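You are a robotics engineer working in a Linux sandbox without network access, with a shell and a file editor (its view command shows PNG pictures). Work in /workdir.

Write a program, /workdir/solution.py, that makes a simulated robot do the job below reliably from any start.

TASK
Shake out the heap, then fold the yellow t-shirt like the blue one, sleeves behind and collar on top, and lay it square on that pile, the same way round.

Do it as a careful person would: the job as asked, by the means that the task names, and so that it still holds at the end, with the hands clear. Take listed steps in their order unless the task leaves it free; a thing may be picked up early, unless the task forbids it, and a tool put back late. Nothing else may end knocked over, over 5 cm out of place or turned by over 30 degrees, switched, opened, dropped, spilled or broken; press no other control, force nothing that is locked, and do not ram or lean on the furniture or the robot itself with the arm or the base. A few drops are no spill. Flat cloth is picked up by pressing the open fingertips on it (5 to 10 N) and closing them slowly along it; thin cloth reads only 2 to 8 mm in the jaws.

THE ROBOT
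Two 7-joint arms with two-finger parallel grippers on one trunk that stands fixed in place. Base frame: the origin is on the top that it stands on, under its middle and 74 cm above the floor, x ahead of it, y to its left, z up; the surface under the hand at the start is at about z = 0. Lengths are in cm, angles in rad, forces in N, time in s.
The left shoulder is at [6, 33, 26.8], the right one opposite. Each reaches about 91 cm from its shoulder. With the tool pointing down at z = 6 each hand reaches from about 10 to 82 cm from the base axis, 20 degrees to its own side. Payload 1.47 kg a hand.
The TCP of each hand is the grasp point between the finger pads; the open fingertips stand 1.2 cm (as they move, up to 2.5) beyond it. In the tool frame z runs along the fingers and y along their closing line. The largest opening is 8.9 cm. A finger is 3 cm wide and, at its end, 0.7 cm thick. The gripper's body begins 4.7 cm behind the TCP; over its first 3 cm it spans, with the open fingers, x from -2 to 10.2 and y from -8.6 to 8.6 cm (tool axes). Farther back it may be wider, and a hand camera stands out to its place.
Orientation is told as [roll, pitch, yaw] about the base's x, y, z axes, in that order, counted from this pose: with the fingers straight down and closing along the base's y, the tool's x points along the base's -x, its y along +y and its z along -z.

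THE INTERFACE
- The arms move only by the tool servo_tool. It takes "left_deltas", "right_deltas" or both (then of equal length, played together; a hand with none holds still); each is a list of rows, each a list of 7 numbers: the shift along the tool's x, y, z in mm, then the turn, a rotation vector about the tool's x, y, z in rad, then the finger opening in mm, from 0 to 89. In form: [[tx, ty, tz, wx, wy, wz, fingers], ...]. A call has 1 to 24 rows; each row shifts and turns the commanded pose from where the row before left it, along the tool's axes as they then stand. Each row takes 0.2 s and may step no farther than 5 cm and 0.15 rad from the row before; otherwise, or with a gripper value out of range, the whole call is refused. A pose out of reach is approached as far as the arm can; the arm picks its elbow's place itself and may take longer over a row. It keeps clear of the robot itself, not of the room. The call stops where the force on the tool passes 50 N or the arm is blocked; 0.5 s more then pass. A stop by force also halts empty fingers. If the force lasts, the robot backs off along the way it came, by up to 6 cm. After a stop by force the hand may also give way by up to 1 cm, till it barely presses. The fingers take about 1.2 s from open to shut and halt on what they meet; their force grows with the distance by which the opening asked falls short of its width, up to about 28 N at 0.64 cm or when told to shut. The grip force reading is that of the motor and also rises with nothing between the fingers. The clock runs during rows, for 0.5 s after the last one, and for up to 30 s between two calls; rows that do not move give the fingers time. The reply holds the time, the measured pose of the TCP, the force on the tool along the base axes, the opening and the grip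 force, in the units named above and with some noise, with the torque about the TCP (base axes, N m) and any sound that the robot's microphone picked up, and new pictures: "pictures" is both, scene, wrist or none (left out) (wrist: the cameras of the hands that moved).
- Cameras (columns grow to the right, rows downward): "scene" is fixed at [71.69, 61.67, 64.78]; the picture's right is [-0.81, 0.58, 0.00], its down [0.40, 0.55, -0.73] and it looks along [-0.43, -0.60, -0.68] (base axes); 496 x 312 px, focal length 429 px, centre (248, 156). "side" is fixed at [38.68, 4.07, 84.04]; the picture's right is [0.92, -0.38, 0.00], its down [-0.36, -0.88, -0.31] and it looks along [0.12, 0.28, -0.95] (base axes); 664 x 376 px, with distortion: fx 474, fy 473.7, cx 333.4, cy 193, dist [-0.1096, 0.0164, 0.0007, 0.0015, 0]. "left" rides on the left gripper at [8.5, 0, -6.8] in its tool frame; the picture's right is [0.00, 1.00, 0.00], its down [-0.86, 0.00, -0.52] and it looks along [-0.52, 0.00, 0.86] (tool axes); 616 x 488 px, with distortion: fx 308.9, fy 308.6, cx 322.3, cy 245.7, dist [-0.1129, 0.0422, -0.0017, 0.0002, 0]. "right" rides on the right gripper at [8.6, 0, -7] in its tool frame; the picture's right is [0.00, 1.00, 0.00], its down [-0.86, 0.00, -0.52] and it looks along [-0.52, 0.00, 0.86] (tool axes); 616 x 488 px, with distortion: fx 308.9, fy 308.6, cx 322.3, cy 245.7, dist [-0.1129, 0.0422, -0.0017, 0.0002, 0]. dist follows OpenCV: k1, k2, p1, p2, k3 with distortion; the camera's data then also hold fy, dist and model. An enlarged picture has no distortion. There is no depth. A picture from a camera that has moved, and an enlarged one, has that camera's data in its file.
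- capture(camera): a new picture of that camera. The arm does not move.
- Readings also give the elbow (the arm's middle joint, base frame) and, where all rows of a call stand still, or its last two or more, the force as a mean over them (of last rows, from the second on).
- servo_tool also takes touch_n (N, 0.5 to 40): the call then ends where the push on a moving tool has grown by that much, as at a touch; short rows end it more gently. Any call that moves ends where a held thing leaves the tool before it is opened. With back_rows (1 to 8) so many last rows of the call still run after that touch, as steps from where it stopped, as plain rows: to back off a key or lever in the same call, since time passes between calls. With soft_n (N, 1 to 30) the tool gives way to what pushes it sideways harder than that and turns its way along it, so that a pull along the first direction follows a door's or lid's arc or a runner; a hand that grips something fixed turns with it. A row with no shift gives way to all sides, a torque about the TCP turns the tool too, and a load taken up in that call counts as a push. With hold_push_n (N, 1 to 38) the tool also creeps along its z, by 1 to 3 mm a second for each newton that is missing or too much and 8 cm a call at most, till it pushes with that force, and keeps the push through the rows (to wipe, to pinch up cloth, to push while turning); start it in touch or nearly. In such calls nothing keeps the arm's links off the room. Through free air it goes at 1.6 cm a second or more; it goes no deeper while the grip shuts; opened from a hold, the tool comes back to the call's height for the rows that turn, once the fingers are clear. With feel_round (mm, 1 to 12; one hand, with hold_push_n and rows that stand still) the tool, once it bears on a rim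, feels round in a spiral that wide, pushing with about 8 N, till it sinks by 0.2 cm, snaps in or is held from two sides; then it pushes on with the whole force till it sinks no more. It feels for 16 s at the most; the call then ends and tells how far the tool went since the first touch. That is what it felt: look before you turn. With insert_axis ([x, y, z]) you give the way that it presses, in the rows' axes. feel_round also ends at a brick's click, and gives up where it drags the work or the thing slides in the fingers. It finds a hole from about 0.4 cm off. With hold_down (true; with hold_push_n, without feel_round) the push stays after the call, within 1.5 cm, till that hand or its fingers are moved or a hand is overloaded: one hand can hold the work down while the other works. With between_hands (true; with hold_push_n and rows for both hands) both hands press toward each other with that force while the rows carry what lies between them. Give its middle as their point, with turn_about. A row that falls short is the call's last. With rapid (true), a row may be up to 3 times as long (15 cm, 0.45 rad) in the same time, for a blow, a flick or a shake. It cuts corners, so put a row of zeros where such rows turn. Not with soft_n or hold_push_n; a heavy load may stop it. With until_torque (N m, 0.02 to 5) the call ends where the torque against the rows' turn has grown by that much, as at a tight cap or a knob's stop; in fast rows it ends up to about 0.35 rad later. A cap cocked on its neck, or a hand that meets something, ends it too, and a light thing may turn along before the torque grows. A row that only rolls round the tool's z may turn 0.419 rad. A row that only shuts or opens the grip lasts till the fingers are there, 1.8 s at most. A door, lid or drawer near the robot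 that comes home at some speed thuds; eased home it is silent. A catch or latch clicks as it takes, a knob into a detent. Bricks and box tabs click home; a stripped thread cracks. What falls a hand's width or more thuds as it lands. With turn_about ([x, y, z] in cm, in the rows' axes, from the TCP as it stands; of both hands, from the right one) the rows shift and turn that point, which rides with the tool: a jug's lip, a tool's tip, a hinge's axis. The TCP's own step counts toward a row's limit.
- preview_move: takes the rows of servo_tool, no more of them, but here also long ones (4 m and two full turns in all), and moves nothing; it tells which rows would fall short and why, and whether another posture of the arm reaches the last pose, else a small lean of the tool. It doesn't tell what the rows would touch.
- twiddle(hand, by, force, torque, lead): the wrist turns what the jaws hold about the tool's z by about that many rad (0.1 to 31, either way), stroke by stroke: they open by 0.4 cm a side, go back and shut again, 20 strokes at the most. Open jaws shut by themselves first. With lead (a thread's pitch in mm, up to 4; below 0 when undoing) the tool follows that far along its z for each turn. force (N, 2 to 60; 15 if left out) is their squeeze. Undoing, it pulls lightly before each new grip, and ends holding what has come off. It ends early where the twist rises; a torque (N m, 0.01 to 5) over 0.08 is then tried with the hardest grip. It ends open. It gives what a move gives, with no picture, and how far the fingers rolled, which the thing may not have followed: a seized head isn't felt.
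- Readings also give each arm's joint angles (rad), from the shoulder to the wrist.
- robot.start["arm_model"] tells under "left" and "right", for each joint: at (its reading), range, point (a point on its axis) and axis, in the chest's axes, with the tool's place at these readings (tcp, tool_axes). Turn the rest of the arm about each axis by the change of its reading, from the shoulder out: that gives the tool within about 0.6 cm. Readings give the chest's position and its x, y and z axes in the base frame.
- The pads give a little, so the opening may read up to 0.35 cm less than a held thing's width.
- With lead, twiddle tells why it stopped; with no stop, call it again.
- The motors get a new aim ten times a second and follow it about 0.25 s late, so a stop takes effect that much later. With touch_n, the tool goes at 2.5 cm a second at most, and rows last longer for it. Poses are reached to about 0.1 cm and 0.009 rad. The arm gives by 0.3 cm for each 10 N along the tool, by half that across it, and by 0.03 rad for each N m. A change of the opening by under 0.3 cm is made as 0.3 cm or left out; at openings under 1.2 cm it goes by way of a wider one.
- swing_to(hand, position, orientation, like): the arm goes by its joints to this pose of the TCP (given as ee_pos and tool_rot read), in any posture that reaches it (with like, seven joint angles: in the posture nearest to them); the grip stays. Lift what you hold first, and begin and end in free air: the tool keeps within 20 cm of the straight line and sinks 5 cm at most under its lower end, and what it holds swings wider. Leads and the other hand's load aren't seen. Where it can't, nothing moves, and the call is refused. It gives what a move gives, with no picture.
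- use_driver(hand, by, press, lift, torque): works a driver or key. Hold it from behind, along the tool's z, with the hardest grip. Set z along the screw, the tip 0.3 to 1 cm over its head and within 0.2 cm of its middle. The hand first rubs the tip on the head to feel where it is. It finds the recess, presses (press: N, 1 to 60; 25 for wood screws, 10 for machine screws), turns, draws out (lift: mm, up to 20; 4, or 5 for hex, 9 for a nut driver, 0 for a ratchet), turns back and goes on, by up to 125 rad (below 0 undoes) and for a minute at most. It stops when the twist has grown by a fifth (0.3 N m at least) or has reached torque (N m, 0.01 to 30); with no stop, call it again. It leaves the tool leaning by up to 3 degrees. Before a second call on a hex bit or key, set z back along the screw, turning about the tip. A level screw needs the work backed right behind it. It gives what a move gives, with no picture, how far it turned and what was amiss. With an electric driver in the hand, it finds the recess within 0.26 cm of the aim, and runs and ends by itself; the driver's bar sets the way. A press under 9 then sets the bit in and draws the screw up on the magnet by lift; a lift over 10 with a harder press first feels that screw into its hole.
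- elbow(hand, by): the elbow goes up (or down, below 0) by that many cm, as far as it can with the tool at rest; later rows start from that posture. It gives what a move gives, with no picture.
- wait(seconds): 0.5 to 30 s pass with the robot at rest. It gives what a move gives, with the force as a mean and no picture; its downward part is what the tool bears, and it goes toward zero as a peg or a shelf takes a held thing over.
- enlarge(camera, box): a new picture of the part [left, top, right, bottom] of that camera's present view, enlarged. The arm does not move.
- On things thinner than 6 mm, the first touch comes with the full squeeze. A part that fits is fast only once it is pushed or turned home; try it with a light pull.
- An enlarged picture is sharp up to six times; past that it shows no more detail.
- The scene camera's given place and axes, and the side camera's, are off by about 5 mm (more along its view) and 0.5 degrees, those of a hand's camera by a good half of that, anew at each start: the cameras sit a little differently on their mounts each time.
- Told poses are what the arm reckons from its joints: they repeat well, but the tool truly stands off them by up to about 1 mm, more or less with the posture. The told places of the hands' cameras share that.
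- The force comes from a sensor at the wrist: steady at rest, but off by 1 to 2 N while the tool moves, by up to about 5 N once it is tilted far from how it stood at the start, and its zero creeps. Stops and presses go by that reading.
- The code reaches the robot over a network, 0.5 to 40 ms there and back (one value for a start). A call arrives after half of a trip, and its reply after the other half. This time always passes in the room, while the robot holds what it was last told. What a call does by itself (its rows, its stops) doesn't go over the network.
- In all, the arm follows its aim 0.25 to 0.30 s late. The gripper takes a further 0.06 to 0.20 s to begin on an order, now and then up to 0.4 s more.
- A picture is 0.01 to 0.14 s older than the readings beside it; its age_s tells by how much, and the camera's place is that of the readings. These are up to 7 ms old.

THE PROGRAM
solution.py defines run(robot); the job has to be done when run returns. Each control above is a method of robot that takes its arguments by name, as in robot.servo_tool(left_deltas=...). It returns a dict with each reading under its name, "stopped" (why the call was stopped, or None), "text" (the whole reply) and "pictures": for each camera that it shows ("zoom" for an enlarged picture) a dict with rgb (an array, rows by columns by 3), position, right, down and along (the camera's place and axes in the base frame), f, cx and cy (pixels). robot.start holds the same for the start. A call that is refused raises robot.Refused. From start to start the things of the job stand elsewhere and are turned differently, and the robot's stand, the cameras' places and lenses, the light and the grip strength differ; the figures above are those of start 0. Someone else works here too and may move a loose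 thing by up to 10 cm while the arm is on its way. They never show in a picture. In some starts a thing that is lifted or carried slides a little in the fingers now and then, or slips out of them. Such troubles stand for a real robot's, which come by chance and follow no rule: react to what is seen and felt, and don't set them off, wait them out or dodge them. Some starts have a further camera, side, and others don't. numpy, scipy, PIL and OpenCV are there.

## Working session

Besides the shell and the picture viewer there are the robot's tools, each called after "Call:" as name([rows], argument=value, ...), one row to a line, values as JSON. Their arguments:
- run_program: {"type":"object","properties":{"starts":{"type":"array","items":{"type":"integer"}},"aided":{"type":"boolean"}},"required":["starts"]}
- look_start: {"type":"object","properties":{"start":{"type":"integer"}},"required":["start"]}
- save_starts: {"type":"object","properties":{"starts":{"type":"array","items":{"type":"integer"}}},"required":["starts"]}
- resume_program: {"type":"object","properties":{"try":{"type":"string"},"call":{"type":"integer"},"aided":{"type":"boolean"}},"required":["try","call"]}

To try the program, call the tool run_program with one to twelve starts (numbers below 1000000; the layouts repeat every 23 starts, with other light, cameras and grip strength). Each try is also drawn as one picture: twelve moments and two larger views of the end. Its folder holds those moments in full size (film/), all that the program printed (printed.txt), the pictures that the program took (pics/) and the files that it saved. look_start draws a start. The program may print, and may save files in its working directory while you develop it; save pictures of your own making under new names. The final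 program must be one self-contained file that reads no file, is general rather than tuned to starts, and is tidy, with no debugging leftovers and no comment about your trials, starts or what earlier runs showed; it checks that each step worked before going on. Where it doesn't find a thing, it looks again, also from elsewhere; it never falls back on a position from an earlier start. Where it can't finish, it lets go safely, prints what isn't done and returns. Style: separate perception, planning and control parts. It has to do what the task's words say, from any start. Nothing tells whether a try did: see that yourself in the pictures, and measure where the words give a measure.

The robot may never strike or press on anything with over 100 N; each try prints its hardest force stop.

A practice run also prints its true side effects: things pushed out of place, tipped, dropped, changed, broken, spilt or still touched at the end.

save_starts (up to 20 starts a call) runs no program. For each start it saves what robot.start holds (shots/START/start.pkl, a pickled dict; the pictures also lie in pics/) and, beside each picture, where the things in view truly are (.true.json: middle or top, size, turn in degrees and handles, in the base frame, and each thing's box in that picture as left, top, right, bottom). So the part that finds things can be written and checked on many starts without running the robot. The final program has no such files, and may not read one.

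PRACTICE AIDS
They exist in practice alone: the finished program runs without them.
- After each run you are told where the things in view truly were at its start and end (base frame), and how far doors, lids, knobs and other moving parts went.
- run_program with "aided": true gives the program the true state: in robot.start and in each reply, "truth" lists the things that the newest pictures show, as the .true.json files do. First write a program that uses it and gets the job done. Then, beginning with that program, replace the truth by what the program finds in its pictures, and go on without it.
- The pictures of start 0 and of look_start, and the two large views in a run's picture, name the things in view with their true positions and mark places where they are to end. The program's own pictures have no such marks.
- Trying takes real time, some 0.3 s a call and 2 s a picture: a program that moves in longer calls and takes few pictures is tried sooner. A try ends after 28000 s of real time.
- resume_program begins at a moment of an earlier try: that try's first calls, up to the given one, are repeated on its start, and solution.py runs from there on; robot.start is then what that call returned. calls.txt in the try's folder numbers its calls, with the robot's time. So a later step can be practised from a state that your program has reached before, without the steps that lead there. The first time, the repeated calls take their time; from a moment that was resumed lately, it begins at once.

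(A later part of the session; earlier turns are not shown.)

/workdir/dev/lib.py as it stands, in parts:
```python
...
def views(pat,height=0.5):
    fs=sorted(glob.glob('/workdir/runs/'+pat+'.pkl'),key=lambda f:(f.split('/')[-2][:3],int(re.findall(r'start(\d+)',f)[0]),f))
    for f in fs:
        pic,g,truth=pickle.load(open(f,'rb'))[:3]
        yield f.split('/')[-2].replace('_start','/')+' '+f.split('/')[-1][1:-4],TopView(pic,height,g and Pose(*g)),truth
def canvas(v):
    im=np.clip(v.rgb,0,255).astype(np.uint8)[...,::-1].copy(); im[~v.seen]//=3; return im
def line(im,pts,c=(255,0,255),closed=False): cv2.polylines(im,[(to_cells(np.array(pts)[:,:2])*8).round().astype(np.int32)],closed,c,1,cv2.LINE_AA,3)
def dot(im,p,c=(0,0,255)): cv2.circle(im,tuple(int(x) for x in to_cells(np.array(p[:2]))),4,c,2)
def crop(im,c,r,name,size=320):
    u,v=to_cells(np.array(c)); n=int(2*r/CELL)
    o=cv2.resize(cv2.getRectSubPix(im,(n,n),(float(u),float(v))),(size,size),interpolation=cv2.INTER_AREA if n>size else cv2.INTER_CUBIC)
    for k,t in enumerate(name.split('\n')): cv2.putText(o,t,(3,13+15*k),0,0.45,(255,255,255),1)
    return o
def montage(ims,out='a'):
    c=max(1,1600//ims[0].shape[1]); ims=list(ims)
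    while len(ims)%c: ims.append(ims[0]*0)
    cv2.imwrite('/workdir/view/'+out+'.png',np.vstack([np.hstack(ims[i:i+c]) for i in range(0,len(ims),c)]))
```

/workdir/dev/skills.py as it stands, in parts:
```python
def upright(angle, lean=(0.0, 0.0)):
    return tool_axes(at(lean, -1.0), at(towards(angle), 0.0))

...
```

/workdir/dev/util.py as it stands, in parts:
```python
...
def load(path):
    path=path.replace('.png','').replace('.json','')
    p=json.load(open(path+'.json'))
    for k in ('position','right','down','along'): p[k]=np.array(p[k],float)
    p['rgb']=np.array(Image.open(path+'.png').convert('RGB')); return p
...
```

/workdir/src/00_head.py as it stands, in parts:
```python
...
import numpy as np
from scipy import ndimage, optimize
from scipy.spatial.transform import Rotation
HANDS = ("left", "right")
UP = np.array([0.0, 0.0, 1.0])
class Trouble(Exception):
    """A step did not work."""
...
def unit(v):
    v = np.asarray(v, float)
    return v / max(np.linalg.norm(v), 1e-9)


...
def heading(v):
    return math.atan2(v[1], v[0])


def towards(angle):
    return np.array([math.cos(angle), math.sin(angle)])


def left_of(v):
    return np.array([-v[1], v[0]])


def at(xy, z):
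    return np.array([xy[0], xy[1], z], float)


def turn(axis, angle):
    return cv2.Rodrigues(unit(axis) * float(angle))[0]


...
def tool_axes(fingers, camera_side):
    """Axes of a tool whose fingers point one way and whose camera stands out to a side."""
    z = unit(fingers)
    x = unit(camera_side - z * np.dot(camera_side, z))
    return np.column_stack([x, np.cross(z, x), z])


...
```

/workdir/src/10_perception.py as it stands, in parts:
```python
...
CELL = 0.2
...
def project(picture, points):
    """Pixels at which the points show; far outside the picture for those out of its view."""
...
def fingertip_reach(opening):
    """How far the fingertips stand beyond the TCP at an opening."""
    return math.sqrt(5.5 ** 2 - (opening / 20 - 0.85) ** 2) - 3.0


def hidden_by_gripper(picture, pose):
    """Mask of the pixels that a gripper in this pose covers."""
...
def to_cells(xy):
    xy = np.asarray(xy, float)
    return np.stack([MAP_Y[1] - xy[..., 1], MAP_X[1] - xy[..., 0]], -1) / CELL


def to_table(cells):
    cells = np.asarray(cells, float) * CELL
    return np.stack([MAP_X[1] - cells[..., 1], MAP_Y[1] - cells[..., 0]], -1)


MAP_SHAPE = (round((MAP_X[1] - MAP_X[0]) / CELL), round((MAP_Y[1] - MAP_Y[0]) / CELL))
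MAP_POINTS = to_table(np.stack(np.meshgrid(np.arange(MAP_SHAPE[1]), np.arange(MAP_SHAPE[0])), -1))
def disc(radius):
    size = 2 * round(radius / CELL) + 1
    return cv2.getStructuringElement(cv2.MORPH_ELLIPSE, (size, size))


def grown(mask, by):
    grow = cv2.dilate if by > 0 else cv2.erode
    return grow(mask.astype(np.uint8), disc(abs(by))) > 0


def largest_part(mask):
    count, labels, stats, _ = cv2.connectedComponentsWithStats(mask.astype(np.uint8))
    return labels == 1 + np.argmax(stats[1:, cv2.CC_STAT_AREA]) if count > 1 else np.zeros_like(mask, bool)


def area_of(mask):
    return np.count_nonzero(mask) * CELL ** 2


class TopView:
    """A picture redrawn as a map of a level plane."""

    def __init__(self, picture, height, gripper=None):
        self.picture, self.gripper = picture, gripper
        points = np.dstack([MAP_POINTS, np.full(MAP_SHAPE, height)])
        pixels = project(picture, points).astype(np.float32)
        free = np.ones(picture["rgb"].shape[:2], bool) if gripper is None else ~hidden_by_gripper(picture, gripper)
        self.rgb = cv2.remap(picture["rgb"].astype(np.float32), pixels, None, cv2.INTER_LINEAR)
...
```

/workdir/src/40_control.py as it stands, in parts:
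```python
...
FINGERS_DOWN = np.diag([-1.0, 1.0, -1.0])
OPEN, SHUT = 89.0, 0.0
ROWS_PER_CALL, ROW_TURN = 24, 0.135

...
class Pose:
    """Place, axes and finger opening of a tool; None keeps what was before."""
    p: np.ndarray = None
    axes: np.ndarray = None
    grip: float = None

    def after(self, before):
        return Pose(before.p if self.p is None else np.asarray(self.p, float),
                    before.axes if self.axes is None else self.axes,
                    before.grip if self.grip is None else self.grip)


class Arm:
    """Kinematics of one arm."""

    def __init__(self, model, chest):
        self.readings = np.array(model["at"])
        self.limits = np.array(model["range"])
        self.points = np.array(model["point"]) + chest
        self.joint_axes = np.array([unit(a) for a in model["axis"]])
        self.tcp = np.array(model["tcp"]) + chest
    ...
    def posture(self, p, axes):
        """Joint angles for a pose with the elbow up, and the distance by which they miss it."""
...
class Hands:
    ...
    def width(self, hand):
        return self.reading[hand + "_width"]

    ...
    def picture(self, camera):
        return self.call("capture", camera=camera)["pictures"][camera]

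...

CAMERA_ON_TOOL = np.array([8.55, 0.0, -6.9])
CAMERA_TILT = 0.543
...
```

View /workdir/view/a.png

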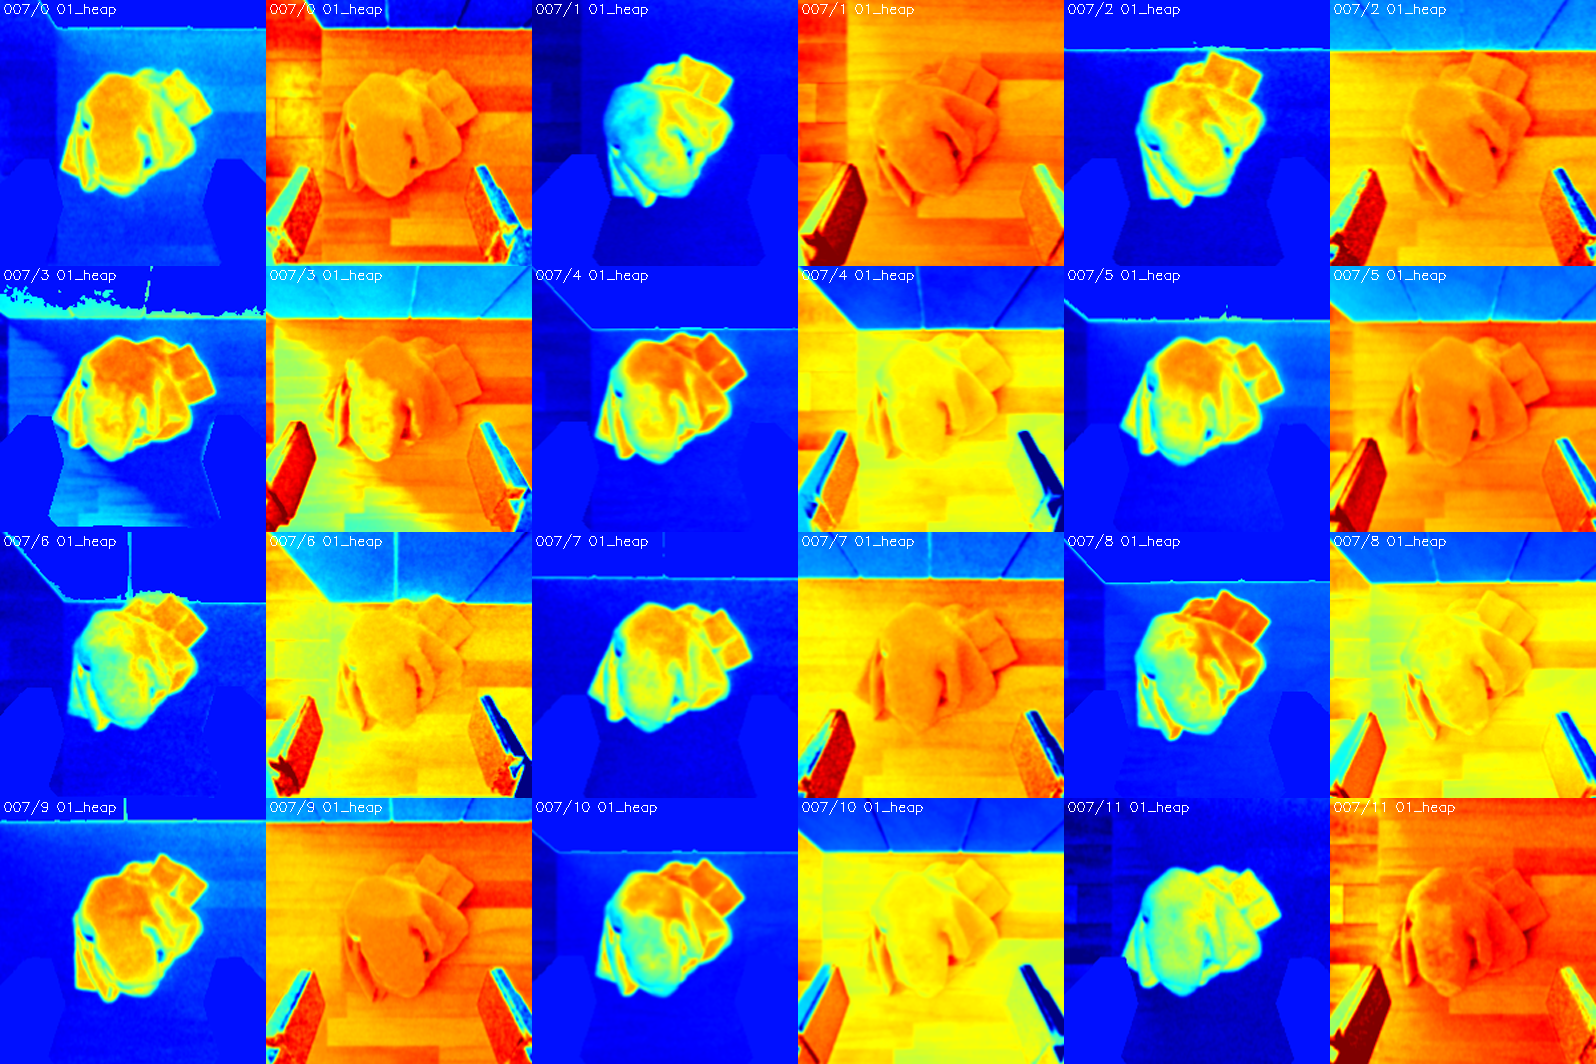

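```bash
cd /workdir && python3 - <<'EOF'
s=open('src/10_perception.py').read()
s=s[:s.index('class TopView:')]
s+='''def local_mean(values, mask, radius):
    weight = cv2.GaussianBlur(mask.astype(np.float32), (0, 0), radius / CELL)
    return cv2.GaussianBlur(np.where(mask, values, 0).astype(np.float32), (0, 0), radius / CELL) / (weight + 1e-6)


class TopView:
    """A picture redrawn as a map of a level plane."""

    def __init__(self, picture, height, gripper=None):
        self.picture, self.height, self.gripper = picture, height, gripper
        points = np.dstack([MAP_POINTS, np.full(MAP_SHAPE, height)])
        pixels = project(picture, points).astype(np.float32)
        free = np.ones(picture["rgb"].shape[:2], bool) if gripper is None else ~hidden_by_gripper(picture, gripper)
        self.rgb = cv2.remap(picture["rgb"].astype(np.float32), pixels, None, cv2.INTER_LINEAR)
        self.seen = cv2.remap(free.astype(np.float32), pixels, None, cv2.INTER_LINEAR) > 0.99
        self.r, self.g, self.b = np.moveaxis(cv2.GaussianBlur(self.rgb, (0, 0), 0.8) + 6, -1, 0)

    def warmth(self):
        return (self.r - self.g) / (self.r + self.g)

    def yellowness(self):
        score = (self.g - self.b - 1.1 * np.abs(self.r - self.g)) / (self.r + self.g + self.b + 250)
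        return np.where(self.seen & ((self.warmth() > 0.012) | (self.r > 245)), score, 0)

    def blueness(self):
        return np.where(self.seen & (self.b > self.g * 1.05) & (self.b > 45), (self.b - self.r) / (self.b + self.r), 0)

    def patch(self, score, floor):
        """The largest patch that stands out in a colour score, bounded half way to what lies next to it."""
        core = largest_part(grown(score > floor, -0.6))
        if area_of(core) < 8:
            return None
        ring = grown(core, 6.0) & ~grown(core, 3.0) & self.seen
        around = np.median(score[ring]) if ring.any() else 0.0
        loose = score > around + 0.28 * (np.percentile(score[core], 60) - around)
        inside = largest_part(grown(loose, -0.6))
        if not inside.any():
            return None
        outside = ~grown(loose, 0.4) & self.seen
        level = (local_mean(score, inside, 1.0) + local_mean(score, outside, 1.0)) / 2
        return grown(inside, 0.2) | (loose & grown(inside, 1.6) & (score > level))


class Shape:
    """The outline of a piece of cloth on the map."""

    def __init__(self, mask, view):
        self.view = view
        self.mask = ndimage.binary_fill_holes(largest_part(mask))
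        contours = cv2.findContours(self.mask.astype(np.uint8), cv2.RETR_EXTERNAL, cv2.CHAIN_APPROX_NONE)[0]
        self.outline = ndimage.gaussian_filter1d(to_table(max(contours, key=len)[:, 0]), 1.0, axis=0, mode="wrap")
        self.points = MAP_POINTS[self.mask]
        self.centre = self.points.mean(axis=0)
        self.area = area_of(self.mask)
        self.cut_off = np.count_nonzero(grown(self.mask, 0.4) & ~view.seen) * CELL / 2 > 2.0

    def inward(self, xy, radius=4.0):
        """The way into the cloth from a point of its outline."""
        return unit(self.points[np.linalg.norm(self.points - xy, axis=1) < radius].mean(axis=0) - xy)

    def filled_angle(self, radius=3.5):
        """For each point of the outline, the angle that the cloth fills round it."""
        kernel = disc(radius).astype(np.float32)
        filled = cv2.filter2D(self.mask.astype(np.float32), -1, kernel / kernel.sum())
        cells = to_cells(self.outline)
        return 2 * math.pi * ndimage.map_coordinates(filled, [cells[:, 1], cells[:, 0]], order=1)

    def edge_on(self, xy, outward, half_width=1.0):
        """The outermost point of the cloth on a line."""
        offsets = self.points - xy
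        along = offsets[np.abs(offsets @ left_of(outward)) < half_width] @ outward
        if not len(along):
            raise Trouble("the cloth is not where its edge was expected")
        return xy + outward * np.sort(along)[-min(len(along), round(half_width / CELL))]


@dataclass
class Box:
    """A rectangle on the map; its own x runs along its axis and its own y to the left of that."""
    centre: np.ndarray
    axis: np.ndarray
    length: float
    width: float

    def local(self, points):
        return (points - self.centre) @ np.column_stack([self.axis, left_of(self.axis)])

    def point(self, along, across=0.0):
        return self.centre + self.axis * along + left_of(self.axis) * across

    def overhang(self, points):
        return float((np.abs(self.local(points)) - (self.length / 2, self.width / 2)).max())


def extents(along, across, step=1.0):
    """For each slice along a cloud of points, its place and how far the cloud reaches to either side."""
    index = np.floor((along - along.min()) / step).astype(int)
    used = np.unique(index)
    return (along.min() + (used + 0.5) * step,
            ndimage.minimum(across, index, used), ndimage.maximum(across, index, used))


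def fit_box(shape, axis):
    """The rectangle that the straight parts of an outline follow, with its axis near the given one."""
    angle = cv2.minAreaRect(shape.outline.astype(np.float32))[2]
    axis = max((towards(math.radians(angle + 90 * k)) for k in range(4)), key=lambda a: a @ axis)
    for _ in range(2):
        along, across = Box(shape.centre, axis, 0, 0).local(shape.points).T
        places, right, left = extents(along, across)
        slope = stats.theilslopes(((right + left) / 2)[2:-2], places[2:-2])[0]
        axis = unit(axis + left_of(axis) * slope)
    box = Box(shape.centre, axis, 0, 0)
    along, across = box.local(shape.points).T
    _, right, left = extents(along, across)
    _, back, front = extents(across, along)
    right, left = np.median(right), np.median(left)
    back, front = np.percentile(back, 30), np.percentile(front, 70)
    return Box(box.point((back + front) / 2, (right + left) / 2), axis, front - back, left - right)


def find_shirt(view):
    """The yellow shirt's outline, its print included."""
    yellow = view.patch(view.yellowness(), 0.06)
    if yellow is None:
        return None
    hull = cv2.fillConvexPoly(np.zeros(MAP_SHAPE, np.uint8), cv2.convexHull(cv2.findNonZero(yellow.astype(np.uint8))), 1)
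    blue = (view.blueness() > 0.1) & (hull > 0)
    pale = (view.warmth() < 0.045) & (view.b > 0.72 * view.g) & (view.g > np.median(view.g[yellow])) & (hull > 0)
    whole = cv2.morphologyEx((yellow | blue | pale).astype(np.uint8), cv2.MORPH_CLOSE, disc(0.4)) > 0
    shape = Shape(whole, view)
    shape.printed = area_of(grown(shape.mask & ~yellow, -0.4))
    return shape


def find_pile(view):
    blue = view.patch(view.blueness(), 0.2)
    return Shape(blue, view) if blue is not None and area_of(blue) > 120 else None


def height_between(first, second):
    """Height of a flat thing, from where it seems to lie in two views."""
    rays = []
    for shape in (first, second):
        eye = np.asarray(shape.view.picture["position"], float)
        slope = (shape.centre - eye[:2]) / (shape.view.height - eye[2])
        rays.append((eye[:2] - slope * eye[2], slope))
    gap, closing = rays[0][0] - rays[1][0], rays[0][1] - rays[1][1]
    return float(-(gap @ closing) / (closing @ closing))


def folded_box(shape):
    """The rectangle of a folded shirt, its axis pointing to the collar, which lies darker at one edge."""
    shade = shape.view.rgb.sum(axis=2)
    inner = grown(shape.mask, -1.0)
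    creases = np.abs(local_mean(shade, inner, 0.25) - local_mean(shade, inner, 1.2))[inner]

    def collar_at(axis):
        box = fit_box(shape, axis)
        along, across = box.local(MAP_POINTS[inner]).T
        return creases[(along > box.length / 2 - 7) & (np.abs(across) < 4.5)].mean()

    axis = fit_box(shape, towards(0)).axis
    return fit_box(shape, max((axis, left_of(axis), -axis, -left_of(axis)), key=collar_at))


def find_wall(view):
    """How far ahead the wooden top meets the wall, or None if that is not in view."""
    rows = np.flatnonzero((view.seen.sum(axis=1) > 100) & (MAP_POINTS[:, 0, 0] > 45))[::-1]
    warmth = view.warmth()
    profile = np.array([np.median(warmth[row, view.seen[row]]) for row in rows])
    beyond = np.flatnonzero(ndimage.maximum_filter1d(profile, 7) < 0.02) if len(rows) > 20 else []
    return float(MAP_POINTS[rows[beyond[0]], 0, 0]) - 3 * CELL if len(beyond) else None


@dataclass
class Body:
    """The body of a shirt whose hem lies free; it rises from the middle of the hem towards the collar."""
    hem: np.ndarray
    rise: np.ndarray
    width: float
    length: float
    misfit: float

    def local(self, points):
        return (points - self.hem) @ np.column_stack([self.rise, left_of(self.rise)])

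    def point(self, up, across=0.0):
        return self.hem + self.rise * up + left_of(self.rise) * across


def body_along(shape, rise, width):
    """Reads the end of an outline that lies against a direction as a hem with two side seams."""
    up, across = Body(shape.centre, rise, 0, 0, 0).local(shape.points[::3]).T
    lower = up < up.min() + 0.62 * width
    places, right, left = (part[3:] for part in extents(up[lower], across[lower]))
    if len(places) < 8:
        return None, 0.0
    middle, span = np.median(left + right) / 2, np.median(left - right)
    central = np.abs(across - middle) < span / 2 - 2
    if np.count_nonzero(central) < 50:
        return None, 0.0
    sideways, hem, top = extents(across[central], up[central])
    misfit = np.std(left) + np.std(right) + np.std(hem) + max(0.0, abs(span - width) - 0.1 * width) / 2
    skew = (np.polyfit(places, (left + right) / 2, 1)[0] - np.polyfit(sideways, hem, 1)[0]) / 2
    origin = shape.centre + rise * np.median(hem) + left_of(rise) * middle
    return Body(origin, rise, span, np.percentile(top, 80) - np.median(hem), misfit), skew


def find_body(shape, width):
    """The body that fits an outline best, for a shirt of about this width."""
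    trials = [body_along(shape, towards(angle), width) for angle in np.arange(0, 2 * math.pi, 0.1)]
    trials = [trial for trial in trials if trial[0]]
    if not trials:
        return None
    body, skew = min(trials, key=lambda trial: trial[0].misfit)
    return body_along(shape, unit(body.rise + left_of(body.rise) * np.clip(skew, -0.1, 0.1)), width)[0] or body


def neck_of(shape, body):
    """The middle of the top edge, between the two sloping shoulders."""
    up, across = body.local(shape.points).T
    shoulders = across[np.abs(up - (body.length - 2.5)) < 0.4]
    return body.point(body.length, (shoulders.min() + shoulders.max()) / 2 if len(shoulders) else 0.0)
'''
open('src/10_perception.py','w').write(s)
s=open('src/00_head.py').read()
s=s.replace("from scipy import ndimage, optimize","from scipy import ndimage, stats")
open('src/00_head.py','w').write(s)
s=open('src/10_perception.py').read()
s=s.replace('''    count, labels, stats, _ = cv2.connectedComponentsWithStats(mask.astype(np.uint8))
    return labels == 1 + np.argmax(stats[1:, cv2.CC_STAT_AREA])''','''    count, labels, parts, _ = cv2.connectedComponentsWithStats(mask.astype(np.uint8))
    return labels == 1 + np.argmax(parts[1:, cv2.CC_STAT_AREA])''')
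open('src/10_perception.py','w').write(s)
EOF
cat > /tmp/t.py <<'EOF'
import sys,time; sys.path.insert(0,'/workdir/dev')
from lib import *
ims=[]
for n,v,t in views(sys.argv[1]):
    t0=time.time(); s=find_shirt(v); im=canvas(v); line(im,s.outline,closed=True)
    b=find_body(s,30); txt=''
    if b:
        txt='w%.1f l%.1f m%.1f'%(b.width,b.length,b.misfit)
        if b.misfit<4: line(im,[b.point(18,b.width/2),b.point(0,b.width/2),b.point(0,-b.width/2),b.point(18,-b.width/2)],(255,255,0)); dot(im,neck_of(s,b))
    ims.append(crop(im,s.centre,int(sys.argv[2]),'%s\n%s\nA%.0f P%.0f %s wall %s'%(n,txt,s.area,s.printed,'CUT'*int(s.cut_off),find_wall(v) and round(find_wall(v),1)),int(sys.argv[3])))
print(time.time()-t0)
montage(ims)
EOF
cp /tmp/t.py dev/show.py; python3 dev/show.py '007*/v*lay*' 30 266; cp view/a.png view/b.png; python3 dev/show.py '007*/v*heap' 20 266
```

```text
0.2501850128173828
0.1967322826385498
```

View /workdir/view/a.png

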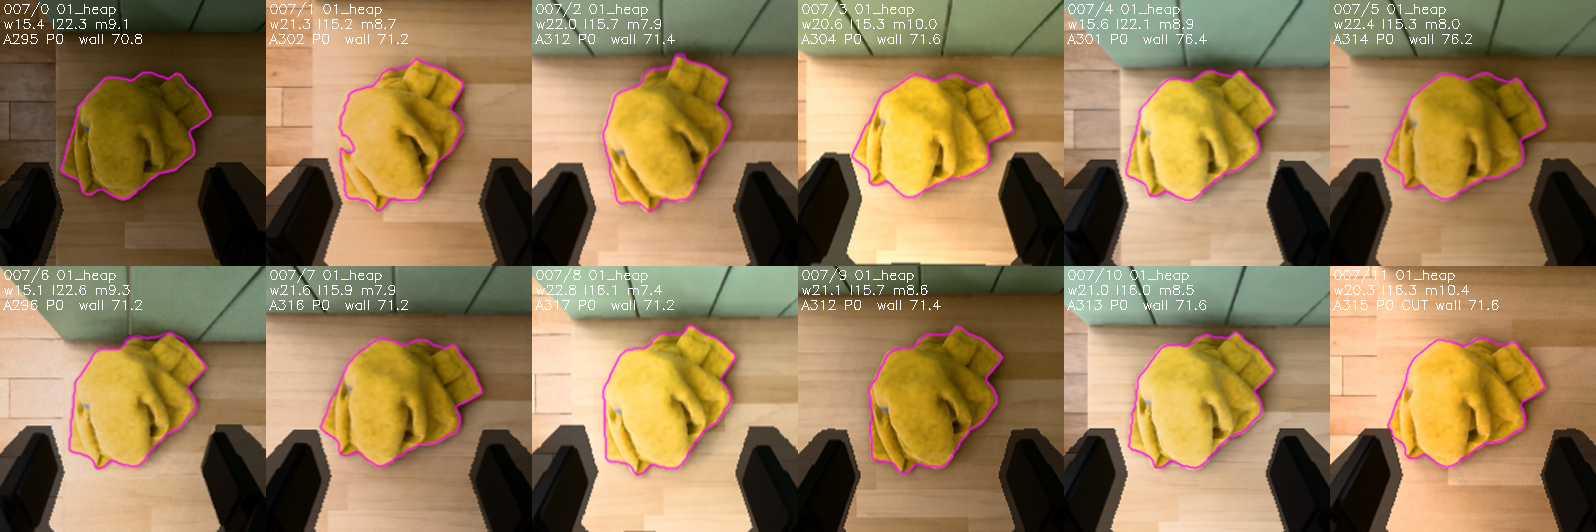

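View /workdir/view/b.png

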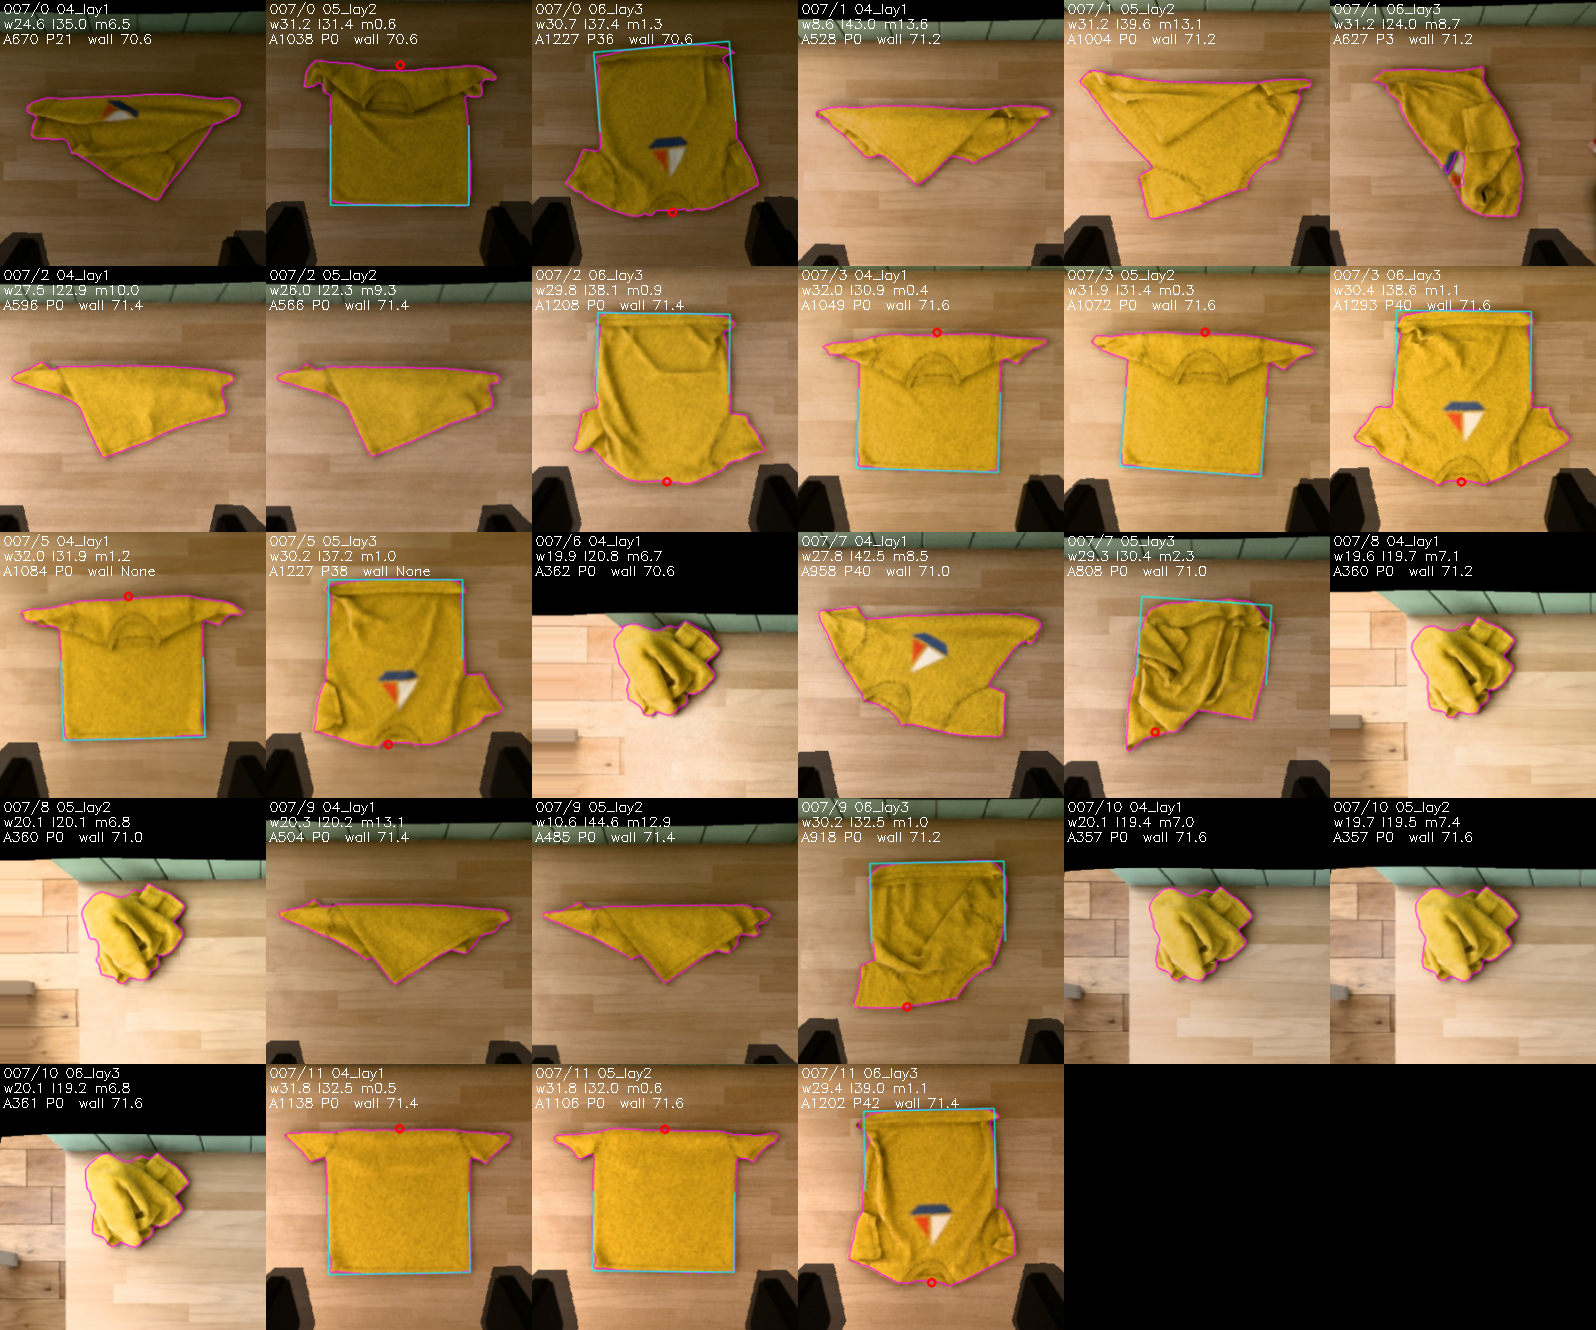

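```bash
cd /workdir && python3 - <<'EOF'
s=open('src/40_control.py').read()
a=s.index('@dataclass\nclass Pose:'); b=s.index('class Arm:'); c=s.index('CAMERA_ON_TOOL')
pose=s[a:b]; view=s[c:]
s=s[:a]+s[b:c].rstrip()+'\n'
s=s.replace('OPEN, SHUT = 89.0, 0.0\n','')
open('src/40_control.py','w').write(s)
open('src/20_planning.py','w').write('''

# ----------------------------------------------------------------------------- planning

OPEN, SHUT = 89.0, 0.0
CAMERA_ON_TOOL, CAMERA_TILT = np.array([8.55, 0.0, -6.9]), 0.543
WRIST_BEHIND_TCP, WRIST_OFFSET = 26.9, 7.6
SHELF_DEPTH, SHELF_UNDERSIDE, HEADROOM = 22.0, 60.0, 82.0

# The hand as balls in the tool frame: fingers, knuckles, camera, body and wrist.
HAND_BALLS = np.array([(0, 0, 0, 3.5), (0, 6.5, -6.5, 2.8), (0, -6.5, -6.5, 2.8), (8.2, 0, -7.5, 2.8),
                       (0, 0, -13, 6.5), (0, 0, -20, 6.0), (0, 0, -27, 6.5)])

LEANS = np.array([(x, y) for x in np.arange(-20, 21) for y in np.arange(-20, 21) if x * x + y * y <= 400]) * 0.05
LEAN_TURNS = Rotation.from_rotvec(np.cross(-UP, np.c_[LEANS, np.zeros(len(LEANS))])).as_matrix()


'''+pose.replace('''    grip: float = None
''','''    grip: float = None
    strain: float = 0.0
''')+'''def upright(facing):
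    """Axes of a tool that points straight down, its camera standing out towards a heading."""
    return tool_axes(-UP, at(towards(facing), 0.0))


def rows_unit(vectors):
    return vectors / np.maximum(np.linalg.norm(vectors, axis=-1, keepdims=True), 1e-9)


def viewing_pose(eye, target):
    """Tool pose that puts the hand's camera at the eye, aimed at the target."""
    axes = tool_axes(np.subtract(target, eye), np.array([1.0, 0.0, 0.0])) @ turn((0, 1, 0), CAMERA_TILT)
    return Pose(np.asarray(eye, float) - axes @ CAMERA_ON_TOOL, axes, OPEN)


class Room:
    """Chooses tool poses that the arms reach and that keep clear of the wall and of the shelf over its foot."""

    def __init__(self, shoulders, wall):
        self.shoulders, self.wall = shoulders, wall

    def strain(self, hand, tcp, axes):
        """By how many cm, roughly, each of these poses asks too much."""
        shoulder, fingers = self.shoulders[hand], axes[:, :, 2]
        outward = rows_unit((tcp - shoulder) * (1, 1, 0)) + UP
        neutral = rows_unit(outward - fingers * np.sum(outward * fingers, axis=1, keepdims=True))
        spin = np.arccos(np.clip(np.sum(axes[:, :, 0] * neutral, axis=1), -1, 1))
        reach = np.linalg.norm(tcp - WRIST_BEHIND_TCP * fingers - WRIST_OFFSET * neutral - shoulder, axis=1)
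        balls = tcp[:, None] + np.einsum("nij,kj->nki", axes, HAND_BALLS[:, :3])
        front, top = balls[..., 0] + HAND_BALLS[:, 3], balls[..., 2] + HAND_BALLS[:, 3]
        shelf = np.minimum(front - (self.wall - SHELF_DEPTH), top - SHELF_UNDERSIDE)
        excess = [reach - 62.0, 19.0 - reach, 10 * (spin - 2.55), front.max(axis=1) - (self.wall - 1.0),
                  shelf.max(axis=1), top.max(axis=1) - HEADROOM]
        return np.maximum(excess, 0).sum(axis=0)

    def pose(self, hand, tip, facing, lean=(0.0, 0.0), grip=SHUT, level=False):
        """The pose that has the fingertips at a point, with the fingers leaning as near to a wish as can be.

        The point's height is that of the fingertips' lowest corner; level keeps both fingertips equally high.
        """
        if level:
            leans = np.outer(np.arange(-12, 13) * 0.05, towards(facing))
            turns = Rotation.from_rotvec(np.cross(-UP, np.c_[leans, np.zeros(len(leans))])).as_matrix()
        else:
            leans, turns = LEANS, LEAN_TURNS
        axes = turns @ upright(facing)
        drop = 1.5 * np.abs(axes[:, 2, 0]) + (grip / 20 + 0.6) * np.abs(axes[:, 2, 1])
        tcp = np.asarray(tip, float) + np.outer(drop, UP) - axes[:, :, 2] * fingertip_reach(grip)
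        strain = self.strain(hand, tcp, axes)
        best = np.argmin(strain + np.sum((leans - lean) ** 2, axis=1))
        return Pose(tcp[best], axes[best], grip, float(strain[best]))
''')
EOF
cat > /tmp/t.py <<'EOF'
import sys,time; sys.path.insert(0,'/workdir/dev')
from lib import *
st=pickle.load(open('/workdir/shots/8/start.pkl','rb'))
arm={h:Arm(st['arm_model'][h],np.array(st['chest position'])) for h in HANDS}
print(arm['left'].shoulder, arm['left'].limits.round(2))
room=Room({h:arm[h].shoulder for h in HANDS},200)
rng=np.random.default_rng(0); out=[]
for i in range(1500):
    tip=np.array([rng.uniform(12,75),rng.uniform(-50,40),rng.uniform(0,45)]); f=rng.uniform(-3.14,3.14)
    p=room.pose('left',tip,f,lean=rng.normal(0,0.3,2))
    if p.strain>0: continue
    q,e=arm['left'].posture(p.p,p.axes); out.append((e,*q))
    if e>0.3 or abs(q[6])>2.9 or q[3]>2.95 or q[5]<-0.8: print(tip.round(0),p.axes[:,2].round(2),round(e,1),q.round(2))
out=np.array(out); print(len(out),out.min(0).round(2),out.max(0).round(2))
t=time.time(); room.pose('left',tip,f); print(time.time()-t)
EOF
python3 /tmp/t.py | tail -40
```

```text
[55. 36. 22.] [-0.29 -0.34 -0.9 ] 4.1 [-0.3   0.41  0.11  1.44  0.24  1.66 -3.05]
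[13. -5. 39.] [ 0.24  0.29 -0.92] 0.3 [ 1.57 -0.    0.    1.49 -0.26  1.95  3.05]
[13. -4.  5.] [ 0.39 -0.15 -0.91] 5.0 [ 1.48 -0.08  0.04  2.69 -0.86  0.52  3.05]
[22. 33.  7.] [-0.2  -0.2  -0.96] 0.0 [-0.13 -0.8  -0.13  3.05  0.07  1.13 -2.99]
[48.  4. 32.] [ 0.   -0.43 -0.9 ] 2.0 [ 0.43 -0.08 -0.02  1.9   0.45  1.17 -3.05]
[60. -6. 33.] [ 0.55  0.32 -0.77] 5.1 [ 0.94  0.52 -0.12  1.15 -0.63  1.36  3.05]
[39. 27. 13.] [-0.68  0.05 -0.73] 0.0 [ 0.19  0.33 -0.06  1.87  0.06  1.7  -2.96]
[ 39. -19.  19.] [ 0.43  0.33 -0.84] 7.3 [ 1.37  0.68 -0.24  1.2  -0.4   1.45  3.05]
[65. 26.  7.] [-0.14  0.43 -0.89] 6.1 [ 0.46  0.82 -0.26  1.27 -0.21  1.34  3.05]
[ 56. -36.  18.] [ 0.7  -0.31 -0.64] 3.7 [ 1.11  1.01 -0.17  0.92 -0.67  0.59  3.05]
[ 13. -14.  13.] [-0.1  -0.3  -0.95] 0.0 [ 1.45 -0.06 -0.07  2.41  0.3   0.53 -2.9 ]
[ 15. -46.   7.] [-0.24 -0.43 -0.87] 0.0 [ 1.34  1.03  0.06  1.    0.41  0.76 -3.05]
[49. 17. 21.] [-0.1  -0.25 -0.96] 0.0 [ 0.33 -0.01 -0.11  2.03  0.29  1.18 -3.05]
[46. 17. 10.] [ 0.19  0.48 -0.86] 17.5 [ 0.8   0.12 -0.16  2.27 -0.61  0.99  3.05]
[ 25. -14.  19.] [ 0.24  0.52 -0.82] 10.0 [ 1.62  0.61 -0.35  1.28 -0.19  1.74  3.05]
[13. 40. 15.] [-0.19  0.34 -0.92] 0.0 [-0.29 -1.62  0.41  3.07  0.01  1.79 -0.62]
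[23. 26.  7.] [-0.28  0.51 -0.81] 18.5 [ 0.25 -0.23  0.44  2.69 -0.15  1.24  3.05]
[27. 12.  3.] [-0.1   0.3  -0.95] 0.0 [ 0.8  -0.    0.07  2.59 -0.15  0.86  2.95]
[21.  9. 37.] [ 0.55  0.32 -0.77] 3.8 [ 1.31 -0.51  0.21  2.13 -0.53  1.81  3.05]
[29. 31. 10.] [ 0.05 -0.25 -0.97] 0.0 [ 0.01 -0.81 -0.17  3.03  0.16  0.9  -2.5 ]
[39. 13. 32.] [ 0.   -0.39 -0.92] 0.0 [ 0.5  -0.49 -0.16  2.23  0.31  1.26 -3.04]
[62. 32.  3.] [ 0.05  0.56 -0.82] 9.0 [ 0.87  0.76 -0.74  1.81 -0.15  0.84  3.05]
[14. 33.  2.] [ 0.28 -0.56 -0.78] 8.9 [-1.49 -0.91  0.02  3.16  0.35  1.35 -2.74]
[26. 27. 20.] [ 0.25 -0.05 -0.97] 0.0 [ 0.33 -1.39  0.02  2.97 -0.01  1.31  1.81]
[52. 31. 18.] [-0.41 -0.5  -0.76] 15.1 [-0.63  0.53  0.55  1.55  0.23  1.65 -3.05]
[15. 17. 10.] [ 0.15  0.2  -0.97] 0.0 [ 1.19 -0.88  0.15  3.   -0.09  1.17 -0.5 ]
[ 39. -18.   1.] [-0.39  0.   -0.92] 2.6 [ 0.8   0.94  0.11  1.18  0.22  1.29 -3.05]
[51.  2.  4.] [-0.29 -0.24 -0.92] 5.0 [ 0.26  0.59  0.23  1.72  0.27  1.03 -3.05]
[ 46. -13.   0.] [ 0.54  0.49 -0.69] 11.6 [ 1.68  1.19 -0.86  1.34  0.02  1.09  3.05]
[35. 29. 37.] [-0.31  0.67 -0.68] 23.2 [ 0.35 -0.09  0.23  1.77 -0.47  2.14  3.05]
[47. 22. 23.] [-0.05  0.3  -0.95] 0.5 [ 0.42 -0.03  0.    1.99 -0.26  1.36  3.05]
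[ 15. -28.  32.] [ 0.3  -0.05 -0.95] 0.0 [ 1.51  0.43  0.06  1.19 -0.33  1.47  2.95]
[ 13. -22.   3.] [ 0.33  0.38 -0.86] 6.7 [ 1.8   0.87 -0.31  1.3  -0.11  1.39  3.05]
[ 73. -11.  31.] [ 0.32 -0.55 -0.77] 0.0 [ 0.49  0.72  0.01  0.97  0.44  0.88 -2.95]
[14. 33.  4.] [ 0.32  0.55 -0.77] 7.6 [ 1.6  -1.04 -0.01  3.16 -0.33  1.52  2.82]
[ 28. -42.  17.] [ 0.47 -0.28 -0.83] 0.0 [ 1.41  0.88 -0.02  0.99 -0.52  0.93  2.97]
[ 30. -24.  29.] [ 0.39  0.1  -0.92] 0.6 [ 1.36  0.5  -0.02  1.18 -0.41  1.48  3.05]
[70. 21. 35.] [ 0.37  0.55 -0.75] 5.6 [ 0.52  0.48 -0.12  1.17 -0.67  1.4   3.05]
1314 [ 0.   -2.13 -2.02 -2.12  0.75 -1.78 -0.7  -3.05] [30.62  2.35  1.38  1.6   3.16  2.14  2.61  3.05]
0.0019507408142089844
```

```bash
cd /workdir && cat > /tmp/t.py <<'EOF'
import sys,time; sys.path.insert(0,'/workdir/dev')
from lib import *
st=pickle.load(open('/workdir/shots/8/start.pkl','rb'))
arm=Arm(st['arm_model']['left'],np.array(st['chest position']))
print(arm.shoulder, arm.limits.round(2).tolist())
rng=np.random.default_rng(0); out=[]
for i in range(2500):
    p=np.array([rng.uniform(12,75),rng.uniform(-50,40),rng.uniform(2,45)]); f=heading(p-arm.shoulder)+rng.uniform(-1.5,1.5)
    l=rng.normal(0,0.35,2); ax=Rotation.from_rotvec(np.cross(-UP,at(l,0))).as_matrix()@upright(f)
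    q,e=arm.posture(p,ax); z=ax[:,2]; W=p-26.9*z; row=[e,q[3],q[6]]
    for base in (p,W):
        for k in (0.0,0.5,1.0):
            n=tool_axes(z,at(unit((base-arm.shoulder)[:2]),k)); sp=math.atan2(ax[:,0]@n[:,1],ax[:,0]@n[:,0])
            row+=[sp,np.linalg.norm(W-7.6*n[:,0]-arm.shoulder)]
    out.append(row)
o=np.array(out); ok=(o[:,0]<0.1)&(o[:,1]<2.95)
for k in range(6):
    sp,r=o[:,3+2*k],o[:,4+2*k]; d=np.abs(np.abs(sp)-np.abs(o[:,2]))[ok]
    far=~ok&(r>45); near=~ok&(r<45)
    print(k,'spin err',np.percentile(d,[50,90,98]).round(2),'far fails from',np.percentile(r[far],[0,3,10]).round(1),'ok to',np.percentile(r[ok],[99,100]).round(1),'near fails to',np.percentile(r[near],[80,95,100]).round(1),'ok from',np.percentile(r[ok],[0,1]).round(1))
EOF
python3 /tmp/t.py
```

```text
[ 6.02 32.99 26.81] [[-3.05, 3.05], [-2.02, 2.06], [-3.05, 3.05], [-0.05, 3.16], [-3.05, 3.05], [-1.66, 3.11], [-3.05, 3.05]]
0 spin err [0.18 0.52 0.88] far fails from [54.4 66.5 67.8] ok to [65.7 66.6] near fails to [19.5 21.4 24.4] ok from [19.5 21.6]
1 spin err [0.3  0.76 1.16] far fails from [54.4 66.6 68. ] ok to [65.8 67.2] near fails to [19.8 21.4 25.7] ok from [19.5 22.2]
2 spin err [0.39 0.96 1.41] far fails from [63.5 66.8 68.3] ok to [66.5 68.7] near fails to [20.3 21.7 26.6] ok from [19.5 22.4]
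3 spin err [0.08 0.36 0.7 ] far fails from [54.4 66.5 67.9] ok to [65.8 66.8] near fails to [19.8 21.5 23.1] ok from [17.3 21.8]
4 spin err [0.18 0.54 0.96] far fails from [54.4 66.5 67.8] ok to [65.7 67.1] near fails to [19.5 21.4 24.1] ok from [18.7 21.6]
5 spin err [0.29 0.79 1.27] far fails from [63.5 66.6 68.1] ok to [66.1 69.1] near fails to [19.6 21.3 25.1] ok from [19.5 21.9]
```

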